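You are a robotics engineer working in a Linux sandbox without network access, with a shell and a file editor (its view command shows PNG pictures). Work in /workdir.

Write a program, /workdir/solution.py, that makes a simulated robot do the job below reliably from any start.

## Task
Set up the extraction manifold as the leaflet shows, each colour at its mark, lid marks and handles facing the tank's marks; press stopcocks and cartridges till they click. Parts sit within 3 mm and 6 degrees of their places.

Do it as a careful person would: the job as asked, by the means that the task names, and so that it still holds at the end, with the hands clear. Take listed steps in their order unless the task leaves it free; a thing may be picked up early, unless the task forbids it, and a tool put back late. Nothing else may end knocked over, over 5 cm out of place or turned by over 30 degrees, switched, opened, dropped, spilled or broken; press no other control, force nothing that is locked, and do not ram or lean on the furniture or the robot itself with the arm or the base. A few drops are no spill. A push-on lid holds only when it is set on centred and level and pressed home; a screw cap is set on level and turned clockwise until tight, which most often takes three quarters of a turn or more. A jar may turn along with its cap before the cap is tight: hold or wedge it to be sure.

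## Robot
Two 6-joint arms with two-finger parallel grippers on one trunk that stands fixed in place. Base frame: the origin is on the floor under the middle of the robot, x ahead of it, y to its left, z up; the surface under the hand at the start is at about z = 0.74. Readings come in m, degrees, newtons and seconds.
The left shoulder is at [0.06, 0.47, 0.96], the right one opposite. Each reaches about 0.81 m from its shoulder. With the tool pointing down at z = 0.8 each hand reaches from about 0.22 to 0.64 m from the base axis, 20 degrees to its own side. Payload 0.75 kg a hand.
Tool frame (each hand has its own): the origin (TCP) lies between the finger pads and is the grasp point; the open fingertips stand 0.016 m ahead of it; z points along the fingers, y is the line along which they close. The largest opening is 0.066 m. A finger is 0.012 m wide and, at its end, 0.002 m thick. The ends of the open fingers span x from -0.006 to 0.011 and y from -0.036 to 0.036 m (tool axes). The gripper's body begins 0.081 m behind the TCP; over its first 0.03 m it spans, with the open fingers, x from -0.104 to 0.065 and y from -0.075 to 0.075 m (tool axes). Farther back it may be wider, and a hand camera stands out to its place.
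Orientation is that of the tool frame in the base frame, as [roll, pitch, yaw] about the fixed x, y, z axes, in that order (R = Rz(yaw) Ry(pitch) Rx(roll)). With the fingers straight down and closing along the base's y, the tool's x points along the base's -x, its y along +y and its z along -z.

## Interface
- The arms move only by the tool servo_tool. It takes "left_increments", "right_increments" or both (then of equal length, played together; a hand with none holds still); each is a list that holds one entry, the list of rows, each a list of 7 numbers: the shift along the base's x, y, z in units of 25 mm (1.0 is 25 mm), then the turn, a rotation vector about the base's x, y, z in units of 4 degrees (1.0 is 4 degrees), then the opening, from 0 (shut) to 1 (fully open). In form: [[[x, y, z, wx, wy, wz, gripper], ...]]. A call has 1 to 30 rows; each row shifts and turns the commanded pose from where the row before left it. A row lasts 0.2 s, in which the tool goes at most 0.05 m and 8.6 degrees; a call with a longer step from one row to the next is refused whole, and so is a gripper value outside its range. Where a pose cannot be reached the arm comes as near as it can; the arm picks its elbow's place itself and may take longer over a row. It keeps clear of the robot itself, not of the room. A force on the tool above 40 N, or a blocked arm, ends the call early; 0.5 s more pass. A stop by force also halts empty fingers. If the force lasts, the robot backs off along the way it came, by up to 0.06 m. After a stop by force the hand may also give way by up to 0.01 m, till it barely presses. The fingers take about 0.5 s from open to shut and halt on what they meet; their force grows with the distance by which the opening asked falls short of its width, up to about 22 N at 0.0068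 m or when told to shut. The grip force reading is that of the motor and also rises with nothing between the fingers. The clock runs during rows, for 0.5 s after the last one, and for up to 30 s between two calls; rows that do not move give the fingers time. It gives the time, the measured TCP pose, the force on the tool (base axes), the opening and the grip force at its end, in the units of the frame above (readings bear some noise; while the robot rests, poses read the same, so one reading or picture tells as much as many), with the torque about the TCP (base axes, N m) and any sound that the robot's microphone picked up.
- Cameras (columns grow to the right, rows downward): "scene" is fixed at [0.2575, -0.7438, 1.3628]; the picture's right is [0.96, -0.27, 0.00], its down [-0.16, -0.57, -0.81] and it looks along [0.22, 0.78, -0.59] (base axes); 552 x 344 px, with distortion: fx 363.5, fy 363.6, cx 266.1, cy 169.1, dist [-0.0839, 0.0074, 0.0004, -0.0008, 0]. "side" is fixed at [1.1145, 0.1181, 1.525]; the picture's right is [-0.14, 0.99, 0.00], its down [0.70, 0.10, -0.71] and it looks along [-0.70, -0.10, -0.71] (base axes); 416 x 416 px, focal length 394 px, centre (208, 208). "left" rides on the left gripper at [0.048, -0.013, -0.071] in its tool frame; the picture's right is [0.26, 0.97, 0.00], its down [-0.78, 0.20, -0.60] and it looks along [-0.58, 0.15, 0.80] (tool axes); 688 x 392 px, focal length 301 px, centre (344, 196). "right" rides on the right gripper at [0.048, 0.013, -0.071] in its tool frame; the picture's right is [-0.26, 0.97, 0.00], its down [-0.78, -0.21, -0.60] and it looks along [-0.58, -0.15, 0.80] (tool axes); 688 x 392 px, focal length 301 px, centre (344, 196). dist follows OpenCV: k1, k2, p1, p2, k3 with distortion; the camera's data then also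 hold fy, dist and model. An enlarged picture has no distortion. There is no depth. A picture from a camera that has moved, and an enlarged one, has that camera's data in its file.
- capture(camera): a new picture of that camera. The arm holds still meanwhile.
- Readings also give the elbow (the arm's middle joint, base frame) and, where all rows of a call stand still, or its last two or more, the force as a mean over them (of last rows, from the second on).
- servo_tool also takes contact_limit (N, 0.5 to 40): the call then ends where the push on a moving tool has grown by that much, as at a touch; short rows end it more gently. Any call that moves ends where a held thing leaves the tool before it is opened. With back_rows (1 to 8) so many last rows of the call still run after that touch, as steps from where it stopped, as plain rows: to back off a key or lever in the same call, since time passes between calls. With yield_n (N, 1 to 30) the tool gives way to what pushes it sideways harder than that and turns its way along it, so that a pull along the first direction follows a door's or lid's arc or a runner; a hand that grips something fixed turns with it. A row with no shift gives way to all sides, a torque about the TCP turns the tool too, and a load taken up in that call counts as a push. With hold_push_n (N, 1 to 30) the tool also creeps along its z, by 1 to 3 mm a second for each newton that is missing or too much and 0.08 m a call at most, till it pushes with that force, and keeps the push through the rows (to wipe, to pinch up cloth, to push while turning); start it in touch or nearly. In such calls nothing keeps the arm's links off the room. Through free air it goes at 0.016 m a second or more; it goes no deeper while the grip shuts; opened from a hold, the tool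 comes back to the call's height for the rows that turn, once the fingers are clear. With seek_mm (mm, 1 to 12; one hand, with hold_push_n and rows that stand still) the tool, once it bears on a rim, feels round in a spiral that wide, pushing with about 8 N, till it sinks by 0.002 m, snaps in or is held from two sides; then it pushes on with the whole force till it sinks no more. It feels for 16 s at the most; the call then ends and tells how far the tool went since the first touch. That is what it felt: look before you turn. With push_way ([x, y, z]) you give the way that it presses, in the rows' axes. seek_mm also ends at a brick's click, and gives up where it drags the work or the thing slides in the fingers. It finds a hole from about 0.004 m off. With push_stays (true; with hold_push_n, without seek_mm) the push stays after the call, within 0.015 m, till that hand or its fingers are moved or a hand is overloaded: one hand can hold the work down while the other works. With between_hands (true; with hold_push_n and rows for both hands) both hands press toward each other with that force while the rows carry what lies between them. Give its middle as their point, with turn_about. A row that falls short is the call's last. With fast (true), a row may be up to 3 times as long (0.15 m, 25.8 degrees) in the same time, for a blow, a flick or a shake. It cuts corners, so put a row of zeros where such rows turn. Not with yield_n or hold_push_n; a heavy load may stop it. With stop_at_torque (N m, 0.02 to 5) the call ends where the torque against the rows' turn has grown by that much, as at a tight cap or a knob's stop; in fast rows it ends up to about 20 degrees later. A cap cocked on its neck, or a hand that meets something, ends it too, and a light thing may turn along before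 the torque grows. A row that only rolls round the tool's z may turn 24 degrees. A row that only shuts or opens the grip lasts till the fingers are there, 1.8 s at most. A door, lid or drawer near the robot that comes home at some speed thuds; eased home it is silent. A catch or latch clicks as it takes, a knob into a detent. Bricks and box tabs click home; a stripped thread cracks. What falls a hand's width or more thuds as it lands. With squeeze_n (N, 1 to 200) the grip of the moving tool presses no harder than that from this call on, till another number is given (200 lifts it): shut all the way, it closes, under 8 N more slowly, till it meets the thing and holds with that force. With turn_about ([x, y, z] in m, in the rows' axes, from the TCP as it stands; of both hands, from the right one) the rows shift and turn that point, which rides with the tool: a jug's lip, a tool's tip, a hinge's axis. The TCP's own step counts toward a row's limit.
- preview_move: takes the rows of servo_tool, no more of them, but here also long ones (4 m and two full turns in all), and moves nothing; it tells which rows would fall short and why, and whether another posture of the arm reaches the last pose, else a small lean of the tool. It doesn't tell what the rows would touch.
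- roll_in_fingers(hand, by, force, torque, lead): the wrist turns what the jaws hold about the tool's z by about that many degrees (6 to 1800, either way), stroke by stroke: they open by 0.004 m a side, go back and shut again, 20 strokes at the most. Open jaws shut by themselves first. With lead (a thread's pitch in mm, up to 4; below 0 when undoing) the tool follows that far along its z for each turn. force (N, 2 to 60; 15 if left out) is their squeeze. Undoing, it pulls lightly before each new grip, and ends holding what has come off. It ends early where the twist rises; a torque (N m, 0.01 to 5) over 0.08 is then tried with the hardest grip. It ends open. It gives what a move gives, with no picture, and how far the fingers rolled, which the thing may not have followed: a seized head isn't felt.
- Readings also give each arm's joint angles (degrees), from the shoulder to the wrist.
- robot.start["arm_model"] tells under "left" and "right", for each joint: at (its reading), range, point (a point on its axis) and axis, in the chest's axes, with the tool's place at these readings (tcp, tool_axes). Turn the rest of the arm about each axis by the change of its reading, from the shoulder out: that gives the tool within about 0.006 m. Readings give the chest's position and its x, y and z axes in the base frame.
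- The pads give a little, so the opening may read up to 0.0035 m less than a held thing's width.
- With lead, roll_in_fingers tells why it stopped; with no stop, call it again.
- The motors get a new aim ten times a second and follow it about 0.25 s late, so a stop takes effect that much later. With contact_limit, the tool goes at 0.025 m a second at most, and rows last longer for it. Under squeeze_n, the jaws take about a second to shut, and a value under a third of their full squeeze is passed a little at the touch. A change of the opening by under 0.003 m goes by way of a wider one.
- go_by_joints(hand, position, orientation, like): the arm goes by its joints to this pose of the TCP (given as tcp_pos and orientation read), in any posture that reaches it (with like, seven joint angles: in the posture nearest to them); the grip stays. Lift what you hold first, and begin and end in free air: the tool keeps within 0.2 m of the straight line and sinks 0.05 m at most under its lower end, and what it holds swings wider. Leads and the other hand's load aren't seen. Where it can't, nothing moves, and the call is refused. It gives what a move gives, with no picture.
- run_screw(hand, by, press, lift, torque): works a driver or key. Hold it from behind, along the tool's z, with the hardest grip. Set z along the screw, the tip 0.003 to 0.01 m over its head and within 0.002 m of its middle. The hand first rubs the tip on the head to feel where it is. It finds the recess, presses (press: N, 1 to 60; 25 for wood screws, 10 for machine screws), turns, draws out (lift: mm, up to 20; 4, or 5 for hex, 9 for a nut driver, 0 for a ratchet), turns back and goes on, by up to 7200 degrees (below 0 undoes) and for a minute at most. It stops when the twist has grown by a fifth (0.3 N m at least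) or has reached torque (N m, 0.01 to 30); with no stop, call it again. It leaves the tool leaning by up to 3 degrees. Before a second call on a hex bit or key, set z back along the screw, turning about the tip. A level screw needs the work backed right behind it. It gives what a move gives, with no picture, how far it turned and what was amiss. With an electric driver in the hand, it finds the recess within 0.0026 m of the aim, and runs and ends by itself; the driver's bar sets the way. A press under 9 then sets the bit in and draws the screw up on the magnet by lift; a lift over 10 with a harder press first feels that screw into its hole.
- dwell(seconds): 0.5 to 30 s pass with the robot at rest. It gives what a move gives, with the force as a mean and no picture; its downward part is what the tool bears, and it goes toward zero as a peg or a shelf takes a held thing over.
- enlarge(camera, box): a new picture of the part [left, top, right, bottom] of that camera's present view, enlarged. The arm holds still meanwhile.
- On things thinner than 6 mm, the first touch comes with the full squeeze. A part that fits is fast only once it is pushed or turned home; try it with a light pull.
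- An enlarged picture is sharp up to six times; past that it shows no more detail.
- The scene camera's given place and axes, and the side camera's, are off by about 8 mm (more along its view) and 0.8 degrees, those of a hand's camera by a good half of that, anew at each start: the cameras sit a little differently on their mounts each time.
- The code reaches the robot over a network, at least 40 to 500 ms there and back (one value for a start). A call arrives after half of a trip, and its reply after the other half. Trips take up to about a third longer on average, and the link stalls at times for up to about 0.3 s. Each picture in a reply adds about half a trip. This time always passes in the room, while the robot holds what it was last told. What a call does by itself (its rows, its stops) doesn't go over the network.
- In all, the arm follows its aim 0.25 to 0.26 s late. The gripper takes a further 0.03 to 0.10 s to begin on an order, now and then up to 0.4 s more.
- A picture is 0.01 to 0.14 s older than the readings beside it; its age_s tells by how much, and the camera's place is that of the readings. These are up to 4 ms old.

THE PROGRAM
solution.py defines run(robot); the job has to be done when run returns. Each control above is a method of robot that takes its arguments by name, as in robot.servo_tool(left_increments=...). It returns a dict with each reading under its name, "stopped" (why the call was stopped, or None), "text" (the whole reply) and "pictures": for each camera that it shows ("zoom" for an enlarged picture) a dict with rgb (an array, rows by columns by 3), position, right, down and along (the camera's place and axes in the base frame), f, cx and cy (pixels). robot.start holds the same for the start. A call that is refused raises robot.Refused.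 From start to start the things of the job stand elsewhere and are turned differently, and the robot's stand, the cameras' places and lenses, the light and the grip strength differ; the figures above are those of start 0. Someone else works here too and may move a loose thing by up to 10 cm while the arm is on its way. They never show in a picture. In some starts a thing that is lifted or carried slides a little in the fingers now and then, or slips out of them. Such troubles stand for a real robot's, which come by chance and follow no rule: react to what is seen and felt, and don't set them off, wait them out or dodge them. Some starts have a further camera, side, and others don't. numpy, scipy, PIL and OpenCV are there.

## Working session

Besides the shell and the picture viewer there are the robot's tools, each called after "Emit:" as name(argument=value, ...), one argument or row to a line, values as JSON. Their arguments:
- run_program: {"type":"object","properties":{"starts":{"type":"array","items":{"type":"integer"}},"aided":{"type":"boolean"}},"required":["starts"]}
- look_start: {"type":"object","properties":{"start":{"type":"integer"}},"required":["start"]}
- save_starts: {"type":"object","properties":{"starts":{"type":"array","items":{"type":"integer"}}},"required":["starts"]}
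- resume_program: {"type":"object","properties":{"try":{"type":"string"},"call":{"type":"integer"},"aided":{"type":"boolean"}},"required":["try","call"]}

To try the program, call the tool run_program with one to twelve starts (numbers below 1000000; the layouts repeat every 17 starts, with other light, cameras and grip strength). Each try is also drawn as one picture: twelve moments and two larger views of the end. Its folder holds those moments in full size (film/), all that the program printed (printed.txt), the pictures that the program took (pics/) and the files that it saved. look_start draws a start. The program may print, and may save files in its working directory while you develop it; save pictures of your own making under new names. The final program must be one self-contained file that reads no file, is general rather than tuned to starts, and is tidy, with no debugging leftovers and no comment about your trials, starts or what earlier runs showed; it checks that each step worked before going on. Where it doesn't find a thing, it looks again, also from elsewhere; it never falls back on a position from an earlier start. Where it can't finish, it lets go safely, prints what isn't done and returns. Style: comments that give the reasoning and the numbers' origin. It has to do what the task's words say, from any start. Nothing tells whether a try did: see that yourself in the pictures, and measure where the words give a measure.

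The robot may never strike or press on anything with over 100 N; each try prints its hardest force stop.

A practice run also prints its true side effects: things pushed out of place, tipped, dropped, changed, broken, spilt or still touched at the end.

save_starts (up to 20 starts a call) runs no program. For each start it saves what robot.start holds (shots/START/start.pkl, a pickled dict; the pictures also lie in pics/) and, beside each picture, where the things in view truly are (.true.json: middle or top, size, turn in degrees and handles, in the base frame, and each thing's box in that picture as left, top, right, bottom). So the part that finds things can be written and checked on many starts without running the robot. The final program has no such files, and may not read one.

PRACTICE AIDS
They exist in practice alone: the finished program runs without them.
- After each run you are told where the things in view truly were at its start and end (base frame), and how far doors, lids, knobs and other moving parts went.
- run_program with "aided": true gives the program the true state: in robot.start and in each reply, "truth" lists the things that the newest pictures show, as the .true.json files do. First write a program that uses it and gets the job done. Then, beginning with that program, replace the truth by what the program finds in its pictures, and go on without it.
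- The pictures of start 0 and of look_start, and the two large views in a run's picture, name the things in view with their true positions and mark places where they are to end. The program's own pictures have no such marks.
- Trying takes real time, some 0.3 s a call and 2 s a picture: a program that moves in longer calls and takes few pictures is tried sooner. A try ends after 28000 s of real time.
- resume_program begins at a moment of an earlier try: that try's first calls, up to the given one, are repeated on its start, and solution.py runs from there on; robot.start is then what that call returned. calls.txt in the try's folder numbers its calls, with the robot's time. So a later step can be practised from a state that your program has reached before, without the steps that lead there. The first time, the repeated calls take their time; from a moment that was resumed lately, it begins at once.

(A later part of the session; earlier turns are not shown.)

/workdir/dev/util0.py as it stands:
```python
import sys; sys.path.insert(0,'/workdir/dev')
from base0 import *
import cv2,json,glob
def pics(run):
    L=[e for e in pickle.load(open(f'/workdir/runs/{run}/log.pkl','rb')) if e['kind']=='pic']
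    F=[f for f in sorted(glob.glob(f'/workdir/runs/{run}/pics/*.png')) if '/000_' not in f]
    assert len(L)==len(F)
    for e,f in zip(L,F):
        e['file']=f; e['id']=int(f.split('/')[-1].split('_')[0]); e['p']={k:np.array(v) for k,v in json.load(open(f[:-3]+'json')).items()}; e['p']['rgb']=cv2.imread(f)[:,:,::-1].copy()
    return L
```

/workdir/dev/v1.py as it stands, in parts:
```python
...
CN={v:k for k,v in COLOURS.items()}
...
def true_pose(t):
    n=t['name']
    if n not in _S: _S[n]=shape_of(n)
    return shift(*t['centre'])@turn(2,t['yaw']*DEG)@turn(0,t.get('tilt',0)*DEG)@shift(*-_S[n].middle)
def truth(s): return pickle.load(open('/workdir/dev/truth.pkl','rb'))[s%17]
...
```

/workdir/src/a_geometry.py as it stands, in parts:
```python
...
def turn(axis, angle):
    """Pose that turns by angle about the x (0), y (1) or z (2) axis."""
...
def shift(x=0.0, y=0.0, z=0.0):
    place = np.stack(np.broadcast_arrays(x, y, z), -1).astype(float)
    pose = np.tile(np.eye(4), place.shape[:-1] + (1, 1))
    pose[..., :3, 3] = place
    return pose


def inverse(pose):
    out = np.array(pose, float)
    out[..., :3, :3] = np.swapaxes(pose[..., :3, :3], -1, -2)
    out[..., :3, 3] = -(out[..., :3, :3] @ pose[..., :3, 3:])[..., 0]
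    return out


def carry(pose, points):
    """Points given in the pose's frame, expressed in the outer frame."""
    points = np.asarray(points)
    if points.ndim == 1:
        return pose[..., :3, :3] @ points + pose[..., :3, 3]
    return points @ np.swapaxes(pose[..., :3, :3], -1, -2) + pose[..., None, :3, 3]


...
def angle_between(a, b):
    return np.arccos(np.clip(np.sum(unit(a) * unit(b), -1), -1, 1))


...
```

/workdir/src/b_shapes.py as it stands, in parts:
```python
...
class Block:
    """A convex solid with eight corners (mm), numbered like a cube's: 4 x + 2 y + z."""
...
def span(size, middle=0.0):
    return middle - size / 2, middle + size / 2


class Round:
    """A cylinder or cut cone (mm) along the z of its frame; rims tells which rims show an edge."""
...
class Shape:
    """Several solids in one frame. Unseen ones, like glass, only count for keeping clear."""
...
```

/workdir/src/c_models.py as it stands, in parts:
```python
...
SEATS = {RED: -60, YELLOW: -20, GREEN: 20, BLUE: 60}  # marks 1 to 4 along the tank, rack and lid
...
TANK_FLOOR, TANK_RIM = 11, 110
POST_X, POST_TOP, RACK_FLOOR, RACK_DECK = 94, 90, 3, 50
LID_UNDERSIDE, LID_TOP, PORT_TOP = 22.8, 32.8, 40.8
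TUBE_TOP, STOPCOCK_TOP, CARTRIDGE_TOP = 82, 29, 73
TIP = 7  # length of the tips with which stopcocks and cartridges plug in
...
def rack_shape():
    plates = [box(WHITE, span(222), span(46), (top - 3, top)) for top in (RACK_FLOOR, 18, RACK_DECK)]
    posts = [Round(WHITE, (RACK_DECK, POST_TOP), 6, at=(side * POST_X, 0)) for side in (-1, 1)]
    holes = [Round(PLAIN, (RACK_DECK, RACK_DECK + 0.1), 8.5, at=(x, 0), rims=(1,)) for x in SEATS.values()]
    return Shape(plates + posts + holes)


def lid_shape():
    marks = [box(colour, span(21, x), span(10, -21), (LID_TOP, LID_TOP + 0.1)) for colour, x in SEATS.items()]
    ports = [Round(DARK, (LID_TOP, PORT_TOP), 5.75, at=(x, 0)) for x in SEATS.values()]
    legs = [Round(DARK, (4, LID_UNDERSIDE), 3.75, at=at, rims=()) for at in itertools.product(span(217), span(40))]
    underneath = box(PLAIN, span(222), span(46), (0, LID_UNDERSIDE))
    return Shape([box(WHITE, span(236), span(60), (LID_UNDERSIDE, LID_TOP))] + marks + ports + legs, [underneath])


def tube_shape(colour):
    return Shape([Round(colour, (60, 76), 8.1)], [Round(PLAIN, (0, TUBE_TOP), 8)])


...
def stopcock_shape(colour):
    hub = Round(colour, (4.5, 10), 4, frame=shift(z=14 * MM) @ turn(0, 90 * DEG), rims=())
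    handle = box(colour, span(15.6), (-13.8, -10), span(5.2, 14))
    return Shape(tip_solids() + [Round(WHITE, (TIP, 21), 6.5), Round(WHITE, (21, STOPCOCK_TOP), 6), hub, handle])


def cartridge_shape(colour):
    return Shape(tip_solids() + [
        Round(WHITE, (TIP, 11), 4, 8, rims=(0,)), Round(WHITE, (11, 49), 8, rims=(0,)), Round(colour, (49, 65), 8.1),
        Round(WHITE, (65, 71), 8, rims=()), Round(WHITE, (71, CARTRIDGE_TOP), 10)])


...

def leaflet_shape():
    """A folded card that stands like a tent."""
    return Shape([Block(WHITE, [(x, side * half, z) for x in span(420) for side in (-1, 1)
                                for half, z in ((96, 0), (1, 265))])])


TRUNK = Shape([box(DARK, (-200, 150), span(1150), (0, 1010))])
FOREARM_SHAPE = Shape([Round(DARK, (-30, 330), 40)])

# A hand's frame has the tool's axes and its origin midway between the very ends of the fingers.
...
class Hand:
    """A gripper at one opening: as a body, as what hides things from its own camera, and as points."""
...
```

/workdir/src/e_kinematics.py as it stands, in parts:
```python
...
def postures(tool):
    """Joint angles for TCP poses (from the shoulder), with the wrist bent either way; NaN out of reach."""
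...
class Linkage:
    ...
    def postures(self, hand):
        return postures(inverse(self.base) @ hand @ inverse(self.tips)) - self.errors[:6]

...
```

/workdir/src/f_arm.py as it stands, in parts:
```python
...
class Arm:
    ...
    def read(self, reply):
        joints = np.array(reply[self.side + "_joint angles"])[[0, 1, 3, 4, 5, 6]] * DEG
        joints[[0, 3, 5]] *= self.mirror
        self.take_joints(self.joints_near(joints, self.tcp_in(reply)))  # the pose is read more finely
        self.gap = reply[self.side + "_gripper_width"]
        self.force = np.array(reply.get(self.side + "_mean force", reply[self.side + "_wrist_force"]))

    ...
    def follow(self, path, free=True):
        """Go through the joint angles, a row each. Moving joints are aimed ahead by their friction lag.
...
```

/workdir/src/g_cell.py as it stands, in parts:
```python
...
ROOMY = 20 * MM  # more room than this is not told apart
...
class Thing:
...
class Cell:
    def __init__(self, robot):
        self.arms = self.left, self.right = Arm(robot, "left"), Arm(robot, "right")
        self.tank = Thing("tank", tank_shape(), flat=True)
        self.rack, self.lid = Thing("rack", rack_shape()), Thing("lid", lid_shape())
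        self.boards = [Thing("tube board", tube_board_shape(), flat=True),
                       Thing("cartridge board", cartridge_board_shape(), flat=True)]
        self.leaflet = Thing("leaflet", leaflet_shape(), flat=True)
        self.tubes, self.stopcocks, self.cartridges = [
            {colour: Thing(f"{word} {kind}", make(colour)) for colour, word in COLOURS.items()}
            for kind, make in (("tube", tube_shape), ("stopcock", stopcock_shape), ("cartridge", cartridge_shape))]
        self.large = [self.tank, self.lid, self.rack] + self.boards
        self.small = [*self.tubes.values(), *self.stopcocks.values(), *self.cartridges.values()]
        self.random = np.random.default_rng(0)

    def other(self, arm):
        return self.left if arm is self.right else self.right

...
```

View /tmp/a.png

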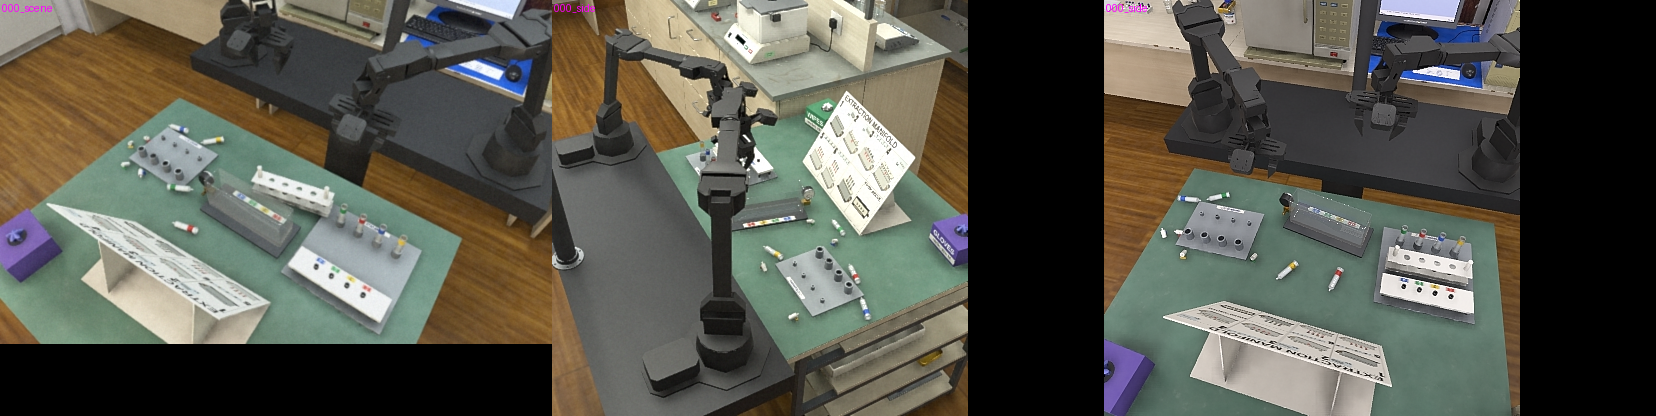

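```bash
cd /workdir; df -h . | tail -1; python3 - <<'E'
s=open('src/c_models.py').read()
a=s.index('def leaflet_shape'); b=s.index('FOREARM_SHAPE')
s=s[:a]+'''def leaflet_shape():
    """A sheet that leans back on its easel, taken as one wedge."""
    return Shape([Block(WHITE, [(x, y, z) for x in span(420) for y, z in ((-96, 0), (90, 265), (96, 0), (96, 265))])])


# The beam that carries the arms, their feet on it, and the mast behind them.
TRUNK = Shape([box(DARK, (-200, 175), span(1200), (0, 835)), box(DARK, (-200, -40), span(100), (835, 1600))]
              + [Round(DARK, (835, 1000), 95, at=(60, y)) for y in span(940)])
'''+s[b:]
open('src/c_models.py','w').write(s)
E
cat > src/i_plan.py <<'E'
# ------------------------------------------------------------------------------------------
# Choosing grasps. A part must be taken as it lies and set down upright, far from the shoulders,
# so one grasp seldom serves for both. Then it goes from hand to hand, once or twice.
# ------------------------------------------------------------------------------------------

APPROACH = 45 * MM  # the straight last stretch toward a grasp
HANDOVER_COST = 1.5
AROUND = 24         # grasps round an axis, 15 degrees apart


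def strain(value, easy, impossible):
    """A cost: none while the value is easy, up to 1 at the impossible, and infinite beyond."""
    share = np.nan_to_num((easy - value) / (easy - impossible), nan=2)
    return np.where(share > 1, np.inf, np.maximum(share, 0) ** 2)


def reach(arm, hands):
    """Cost of passing a few hand poses (the last stack axis) in one posture, and the joints at the first."""
    q = arm.linkage.postures(hands)
    margin = np.minimum(q - JOINT_RANGE[0], JOINT_RANGE[1] - q).min(-1)
    # A nearly straight elbow or wrist needs large joint moves for small corrections.
    cost = (strain(margin / DEG, 18, 4) + strain(q[..., 2] / DEG, 50, 26) + strain(np.abs(q[..., 4]) / DEG, 22, 7)
            + 0.08 * (q[..., 3] ** 2 + 0.5 * q[..., 5] ** 2)).max(-2)
    cost += strain(np.ptp(q, axis=-3).max(-1) / DEG, 30, 70)
    best = cost.argmin(-1)[..., None, None]
    return cost.min(-1), np.take_along_axis(q[..., 0, :, :], best, -2)[..., 0, :]


class Grasps:
    """Hand poses in a part's frame, each with the width gripped and a cost."""

    def __init__(self, poses, widths, costs):
        self.poses = poses.reshape(-1, 4, 4)
        self.widths, self.costs = [np.broadcast_to(v, poses.shape[:-2]).ravel() for v in (widths, costs)]

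    def __add__(self, other):
        return Grasps(*[np.concatenate(pair) for pair in zip(vars(self).values(), vars(other).values())])

    def __getitem__(self, index):
        return Grasps(self.poses[index], self.widths[index], self.costs[index])

    def plus(self, costs):
        return Grasps(self.poses, self.widths, self.costs + costs)

    def cheapest(self, count):
        order = np.argsort(self.costs, kind="stable")[:count]
        return self[order[np.isfinite(self.costs[order])]]


def round_grasps(x, height, width, leans, cost=0.0, deep=4, around=np.arange(AROUND) * 360 / AROUND):
    """Grasps across an upright cylinder (mm). Lean 0 comes from above, 90 from the side; the hand's
    camera may be on either side, and the fingertips reach deep beyond the axis."""
    lean, flip, side = np.meshgrid(leans, [0, 180], around, indexing="ij")
    poses = (shift(x * MM, 0, height * MM) @ turn(2, side * DEG) @ turn(1, (180 - lean) * DEG)
             @ turn(2, flip * DEG) @ shift(z=deep * MM))
    return Grasps(poses, width * MM, cost(lean, flip) if callable(cost) else cost)


class Relay:
    """The ways to pass a part from grasps of one arm to grasps of the other. costs begins as a
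    hopeful guess from reach alone; check() works one pair out in full."""
    TURNS = Rotation.random(500, random_state=0).as_matrix()

    def __init__(self, cell, part, giver, given, taken):
        self.cell, self.part, self.arms, self.sets = cell, part, (giver, cell.other(giver)), (given, taken)
        self.sites = shift(np.resize([0.36, 0.44], len(self.TURNS)), 0, 1.0 + part.shape.radius / 2)
        self.sites[:, :3, :3] = self.TURNS
        self.sites = self.sites @ shift(*-part.shape.middle)
        self.reaches = [reach(arm, (self.sites @ grasps.poses[:, None])[:, :, None])[0].astype(np.float32)
                        for arm, grasps in zip(self.arms, self.sets)]
        facing = angle_between(given.poses[:, None, :3, 2], taken.poses[:, :3, 2]) / DEG
        along = np.abs(given.poses[:, None, :3, 3] - taken.poses[:, :3, 3]).max(-1)
        self.fixed = given.costs[:, None] + taken.costs + strain(facing, 110, 55) + strain(along, 12 * MM, 6 * MM)
        self.costs = self.fixed + [(row + self.reaches[1]).min(1) for row in self.reaches[0]]
        self.checked = {}

    def check(self, i, j):
        pair = self.sets[0][i], self.sets[1][j]
        between = inverse(pair[0].poses[0]) @ pair[1].poses[0]
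        spare, backs = 2 * self.part.spare, shift(z=np.array([0, -0.2, -0.5]) * APPROACH)
        room = ROOMY
        for holder, mover, pose in ((pair[0], pair[1], between), (pair[1], pair[0], inverse(between))):
            still = [(Hand.at(holder.widths[0]).body, np.eye(4))]
            for gap, poses in ((mover.widths[0], pose[None]), (mover.widths[0] + spare, pose @ backs)):
                hand = Hand.at(gap)
                if room > 0:
                    room = min(room, self.cell.room(carry(poses, hand.points), hand.radii, still, bench=False).min())
        cost, site = self.fixed[i, j] + 2 * strain(room, 5 * MM, 1 * MM), None
        if np.isfinite(cost):
            sites = self.sites[np.argsort(self.reaches[0][i] + self.reaches[1][j])[:6]]
            extra = np.zeros(len(sites))
            for arm, grasp in zip(self.arms, pair):
                hands, hand = (sites @ grasp.poses[0])[:, None] @ shift(z=[-APPROACH, 0]), Hand.at(WIDE_OPEN / 2)
                room = self.cell.room(carry(hands, hand.points[::5]), hand.radii[::5], self.cell.obstacles([self.part]))
                extra += reach(arm, hands)[0] + strain(room.min(1), ROOMY, ROOMY / 2)
            cost, site = cost + extra.min(), sites[extra.argmin()]
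        self.costs[i, j], self.checked[i, j] = cost, site


class Plan:
    """How a part gets to its seat: the first grasp and, unless that will do, the next hand's and where they meet."""

    def __init__(self, cost=np.inf, arm=None, grasp=None, next_grasp=None, site=None):
        self.cost, self.arm, self.grasp, self.next_grasp, self.site = cost, arm, grasp, next_grasp, site


class Planner:
    def __init__(self, cell):
        self.cell = cell

    def crowding(self, part, hands, widths, costs):
        """The costs with what it adds that the opened hand comes near other things at these poses."""
        costs, obstacles = costs.copy(), self.cell.obstacles([part])
        for width in np.unique(widths):
            hand = Hand.at(min(width + 2 * part.spare, WIDE_OPEN))
            room = np.full(len(costs), ROOMY)
            for k in range(hands.shape[1]):
                open_ = np.flatnonzero((widths == width) & np.isfinite(costs) & (room > 0))
                for some in np.array_split(open_, len(open_) // 60 + 1) if len(open_) else ():
                    room[some] = np.minimum(room[some], self.cell.room(carry(hands[some, k], hand.points), hand.radii, obstacles))
            costs += 2 * strain(room, 5 * MM, 0.5 * MM)
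        return costs

    def picking(self, arm, part, grasps):
        """Cost of taking the part from where it is with each grasp."""
        at = part.pose @ grasps.poses
        way = at[:, None] @ shift(z=np.array([0, -0.4, -1]) * APPROACH)
        costs = reach(arm, np.concatenate([way, (shift(z=part.lift) @ at)[:, None]], 1))[0]
        return self.crowding(part, way, grasps.widths, costs)

    def placing(self, arm, part, at, widths):
        """Cost of seating the part with the hand ending at each of these poses in the frame of its base."""
        way = part.base.pose @ shift(z=np.array([0, 0.15, 0.4, 1]) * part.hover) @ at[:, None]
        return self.crowding(part, way[:, :3], np.broadcast_to(widths, len(at)), reach(arm, way)[0])

    def finishing(self, arm, part):
        """Cost of seating the part with each of its grasps, in the best of its seats."""
        grasps = part.grasps
        seats = part.seats[::AROUND] if part.round else part.seats
        penalties = part.seat_costs[::AROUND] if part.round else part.seat_costs
        usable = np.flatnonzero(np.isfinite(part.seating(grasps.poses)))
        costs = np.full(len(grasps.costs), np.inf)
        costs[usable] = np.min([self.placing(arm, part, seat @ grasps.poses[usable], grasps.widths[usable]) + penalty
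                                for seat, penalty in zip(seats, penalties)], 0)
        if part.round:
            costs = np.repeat(costs.reshape(-1, AROUND).min(1), AROUND)
        return costs + part.seating(grasps.poses)

    def seat_for(self, arm, part):
        """The best seat for the part as the arm holds it, and its cost."""
        grasp = inverse(arm.in_hand)
        costs = self.placing(arm, part, part.seats @ grasp, arm.gap) + part.seat_costs + part.seating(grasp)
        return part.seats[costs.argmin()], costs.min()

    def relayed(self, part, arm, sets):
        """The best plan through these sets of grasps, held by the arm and the other one in turn."""
        if not all(len(grasps.costs) for grasps in sets):
            return Plan()
        relays = [Relay(self.cell, part, giver, given, taken)
                  for giver, given, taken in zip((arm, self.cell.other(arm)), sets, sets[1:])]
        best = Plan()
        for count in range(2500):
            totals = relays[0].costs.min(0) + (relays[1].costs.min(1) if len(relays) > 1 else 0)
            j = totals.argmin()
            if totals[j] + HANDOVER_COST * len(relays) >= best.cost or (count > 300 and best.arm):
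                break
            pairs = [(relays[0].costs[:, j].argmin(), j)] + [(j, relay.costs[j].argmin()) for relay in relays[1:]]
            for relay, pair in zip(relays, pairs):
                if pair not in relay.checked:
                    relay.check(*pair)
            cost = sum(relay.costs[pair] for relay, pair in zip(relays, pairs)) + HANDOVER_COST * len(relays)
            if cost < best.cost:
                best = Plan(cost - 1e-6, arm, sets[0][pairs[0][0]], sets[1][j], relays[0].checked[pairs[0]])
        return best

    def plan(self, part):
        cell, grasps = self.cell, part.grasps
        ends = {arm: grasps.plus(self.finishing(arm, part)) for arm in cell.arms}
        holder = next((arm for arm in cell.arms if arm.load is part), None)
        if holder:
            starts = {holder: Grasps(inverse(holder.in_hand), holder.gap, 0.0)}
            # A little keener on the grasp in hand than on a fresh one, so that it isn't passed to and fro.
            plans = [Plan(self.seat_for(holder, part)[1] - 1, holder, starts[holder])]
        else:
            pickings = {arm: self.picking(arm, part, grasps) for arm in cell.arms}
            starts = {arm: grasps.plus(costs).cheapest(120) for arm, costs in pickings.items()}
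            direct = {arm: ends[arm].plus(costs).cheapest(1) for arm, costs in pickings.items()}
            plans = [Plan()] + [Plan(best.costs[0], arm, best) for arm, best in direct.items() if len(best.costs)]
        middles = grasps.plus(cell.random.uniform(0, 0.5, len(grasps.costs))).cheapest(150)
        for handovers, (arm, start) in itertools.product((1, 2), starts.items()):
            last = ends[cell.other(arm) if handovers == 1 else arm].cheapest(250)
            least = np.min(start.costs, initial=np.inf) + np.min(last.costs, initial=np.inf) + HANDOVER_COST * handovers
            if part.light and least + 0.7 * handovers < min(plan.cost for plan in plans):
                plans.append(self.relayed(part, arm, [start] + [middles] * (handovers - 1) + [last]))
        return min(plans, key=lambda plan: plan.cost)


E
cat > src/j_parts.py <<'E'
class Part(Thing):
    """A thing to be set into its base. seats are its right poses there, in the base's frame."""
    light = True     # may go from hand to hand
    round = False    # any turn about its axis will do
    plugs = False    # is pressed till it clicks
    spare = 5 * MM   # how far the open fingers stand off it
    lift = 40 * MM   # raises it clear of where it was

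    def __init__(self, name, shape, base, seat, grasps, mouth, hover, spins=(0,), drops=(0,)):
        """mouth: how far (mm) above its seat it begins to enter; hover: where it is clear of all;
        drops: heights from which it may be let slide down, where the fingers cannot follow."""
        super().__init__(name, shape)
        self.base, self.mouth, self.hover = base, mouth * MM, hover * MM
        spins = np.arange(AROUND) * 360 / AROUND if self.round else spins
        drop, spin = [v.ravel() for v in np.meshgrid(drops, spins, indexing="ij")]
        self.seat = shift(seat[0] * MM, 0, seat[1] * MM)
        self.seats = shift(z=drop * MM) @ self.seat @ turn(2, spin * DEG)
        self.seat_costs = (drop / 14) ** 2
        fouls = [Cell.room(carry(pose, Hand.at(width + 3 * MM).points[::2]), 0, [(shape, np.eye(4))], bench=False)
                 for pose, width in zip(grasps.poses, grasps.widths)]
        self.grasps = grasps.plus(np.where(np.array(fouls) < 0.5 * MM, np.inf, 0))

    def seating(self, grasps):
        """What it costs to seat it with these grasps, apart from reach and room."""
        return strain(angle_between(grasps[..., :3, 2], -UP) / DEG, 0, 110)


class Rack(Part):
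    light, spare, lift = False, 2.5 * MM, 100 * MM

    def __init__(self, tank):
        first, second = [round_grasps(x, POST_TOP - 8, 12, range(0, 70, 10)) for x in span(2 * POST_X)]
        super().__init__("rack", rack_shape(), tank, (0, TANK_FLOOR), first + second, TANK_RIM - TANK_FLOOR,
                         TANK_RIM - TANK_FLOOR + 25, spins=(0, 180), drops=(0, 6, 12, 18, 25))


class Lid(Part):
    light, lift = False, 70 * MM

    def __init__(self, tank):
        grasps = round_grasps(0, LID_TOP - 3, 60, range(0, 70, 10), around=(0, 180))
        for x in (-20, 20):
            grasps += round_grasps(x, PORT_TOP - 3, 11.5, range(0, 70, 10), 1.0, deep=1)
        super().__init__("lid", lid_shape(), tank, (0, TANK_RIM - LID_UNDERSIDE), grasps, LID_UNDERSIDE, 45)


class Tube(Part):
    round, spare, lift = True, 3.5 * MM, 90 * MM

    def __init__(self, colour, rack):
        grasps = round_grasps(0, 75, 16, range(0, 100, 10)) + round_grasps(0, 50, 16, range(45, 130, 15))
        super().__init__(COLOURS[colour] + " tube", tube_shape(colour), rack, (SEATS[colour], RACK_FLOOR), grasps,
                         RACK_DECK - RACK_FLOOR, 115, drops=(0, 6, 12, 18, 25, 32))


class Stopcock(Part):
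    plugs = True

    def __init__(self, colour, lid):
        grasps = round_grasps(0, 26, 12, range(0, 130, 15)) + round_grasps(0, 11, 13, range(60, 190, 15))
        super().__init__(COLOURS[colour] + " stopcock", stopcock_shape(colour), lid, (SEATS[colour], PORT_TOP - TIP),
                         grasps, TIP, 45)


class Cartridge(Part):
    round = plugs = True

    def __init__(self, colour, lid):
        grasps = round_grasps(0, 22, 16, range(45, 140, 15)) + round_grasps(0, 52, 16, range(45, 140, 15), 0.5)
        super().__init__(COLOURS[colour] + " cartridge", cartridge_shape(colour), lid,
                         (SEATS[colour], PORT_TOP + STOPCOCK_TOP - 2 * TIP), grasps, TIP, 45)


E
python3 - <<'E'
s=open('/workdir/src/g_cell.py').read()
s=s.replace('''Thing("rack", rack_shape()), Thing("lid", lid_shape())''','Rack(self.tank), Lid(self.tank)')
a=s.index("        self.tubes, self.stopcocks"); b=s.index("        self.large =")
s=s[:a]+'''        self.tubes = [Tube(colour, self.rack) for colour in COLOURS]
        self.stopcocks = [Stopcock(colour, self.lid) for colour in COLOURS]
        self.cartridges = [Cartridge(colour, self.lid) for colour in COLOURS]
'''+s[b:]
s=s.replace("[*self.tubes.values(), *self.stopcocks.values(), *self.cartridges.values()]","self.tubes + self.stopcocks + self.cartridges")
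open('/workdir/src/g_cell.py','w').write(s)
E
cat > dev/p1.py <<'E'
from v1 import *
class R: pass
def key(n):
    w=n.split(); return ' '.join(w[-2:]) if 'board' in n else (w[0]+' '+w[-1] if w[0] in CN else w[-1])
def gs(g):
    G=g.poses[0]; return f"({G[0,3]*1e3:.0f},z{G[2,3]*1e3:.0f} l{angle_between(G[:3,2],-UP)/DEG:.0f}{'^' if G[2,0]>.01 else ''})"
def mkcell(s):
    r=R(); r.start=pickle.load(open(f'/workdir/shots/{s}/start.pkl','rb')); c=Cell(r); T={key(n):t for n,t in truth(s).items()}
    for t in c.large+c.small+[c.leaflet]:
        if t.name in T: t.pose=true_pose(T[t.name])
    return c
if __name__=='__main__':
  for s in map(int,sys.argv[1:]):
    t0=time.time(); c=mkcell(s); P=Planner(c); out=[]
    if s==5: c.tank.pose=shift(.649,.065,.74)@turn(2,-90*DEG)
    for p in [c.rack]+c.tubes+[c.lid]+c.stopcocks+c.cartridges:
        pl=P.plan(p); out.append(f"{p.name.split()[-1][:2]}:{pl.cost:.1f}"+(pl.arm.side[0].upper()+gs(pl.grasp)+(gs(pl.next_grasp) if pl.next_grasp else '') if pl.arm else ''))
        p.pose=p.base.pose@p.seat
    print(s,f'{time.time()-t0:.0f}s',' '.join(out),flush=True)
E
cd dev; export OMP_NUM_THREADS=1 OPENBLAS_NUM_THREADS=1; python3 p1.py 0 3 5 & python3 p1.py 11 15 16; wait
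```

```text
/dev/vda        252G  1.7G   80G   3% /
11 18s ra:inf tu:inf tu:inf tu:inf tu:inf li:1.1L(-20,z37 l30) st:2.4R(-0,z14 l150)(3,z23 l45^) st:2.1R(2,z12 l105)(2,z23 l30) st:5.1L(1,z12 l105^)(-3,z25 l75) st:3.1R(1,z14 l150^)(2,z23 l45) ca:inf ca:inf ca:inf ca:inf
0 29s ra:2.4L(-96,z79 l40^) tu:0.0L(-0,z71 l0) tu:0.4L(0,z71 l0) tu:inf tu:inf li:0.6L(1,z26 l10) st:inf st:1.9R(-0,z13 l120^)(-0,z22 l15) st:2.5R(-1,z14 l150)(1,z23 l30) st:2.1R(-2,z13 l120)(1,z23 l30) ca:inf ca:inf ca:inf ca:inf
15 16s ra:inf tu:inf tu:inf tu:inf tu:inf li:inf st:2.2R(3,z23 l45) st:1.3R(-0,z10 l75^) st:2.3R(1,z14 l150)(-3,z24 l60) st:1.2R(1,z10 l75^) ca:inf ca:inf ca:inf ca:inf
3 21s ra:inf tu:inf tu:inf tu:inf tu:inf li:1.3L(-20,z37 l40) st:2.4R(-1,z13 l120^)(3,z23 l45^) st:2.1R(1,z13 l120^)(2,z23 l45) st:2.8R(1,z12 l105^)(2,z24 l60) st:4.6R(1,z12 l105^)(2,z25 l75) ca:inf ca:inf ca:inf ca:inf
5 14s ra:inf tu:inf tu:inf tu:inf tu:inf li:1.4L(-20,z37 l40) st:2.3R(-1,z13 l120^)(2,z23 l45) st:3.1R(-0,z11 l90^)(1,z23 l45) st:2.9R(0,z15 l165^)(1,z24 l60) st:2.4R(2,z13 l120^)(2,z24 l60) ca:inf ca:inf ca:inf ca:inf
16 39s ra:0.3L(-95,z78 l20^) tu:0.0L(-0,z71 l0) tu:0.0L(0,z71 l0) tu:inf tu:inf li:0.5L(0,z26 l0) st:2.2R(-0,z13 l120^)(0,z22 l0) st:1.8R(-0,z12 l105^)(-0,z22 l0) st:2.0R(-0,z11 l90^)(0,z22 l15) st:1.9R(-1,z11 l90)(0,z22 l15) ca:inf ca:inf ca:inf ca:inf
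```

```bash
cd /workdir; ls; ls src dev runs; wc -l src/*.py
```

```text
dev
mont.py
pics
runs
shots
solution.py
src
start0
tab.py
dev:
a1.py
base0.py
cal10.pkl
cal11.pkl
cal12.pkl
cal13.pkl
cal15.pkl
cal16.pkl
cal2.pkl
cal3.pkl
cal4.pkl
cal5.pkl
cal7.pkl
cal8.pkl
e1.py
e2.py
e3.py
e4.py
g1.py
g2.py
g3.py
g4.py
g5.py
g6.py
g7.py
g8.py
models0.py
p1.py
truth.pkl
util0.py
v0.py
v1.py

runs:
002_start0
003_start0
004_start0
005_start1
005_start14
005_start6
005_start9
006_start0
006_start14
007_start10
007_start11
007_start12
007_start13
007_start15
007_start16
007_start2
007_start3
007_start4
007_start5
007_start7
007_start8

src:
a_geometry.py
b_shapes.py
c_models.py
d_vision.py
e_kinematics.py
f_arm.py
g_cell.py
i_plan.py
j_parts.py
   93 src/a_geometry.py
  142 src/b_shapes.py
  126 src/c_models.py
  231 src/d_vision.py
  131 src/e_kinematics.py
  160 src/f_arm.py
  157 src/g_cell.py
  197 src/i_plan.py
   73 src/j_parts.py
 1310 total
```

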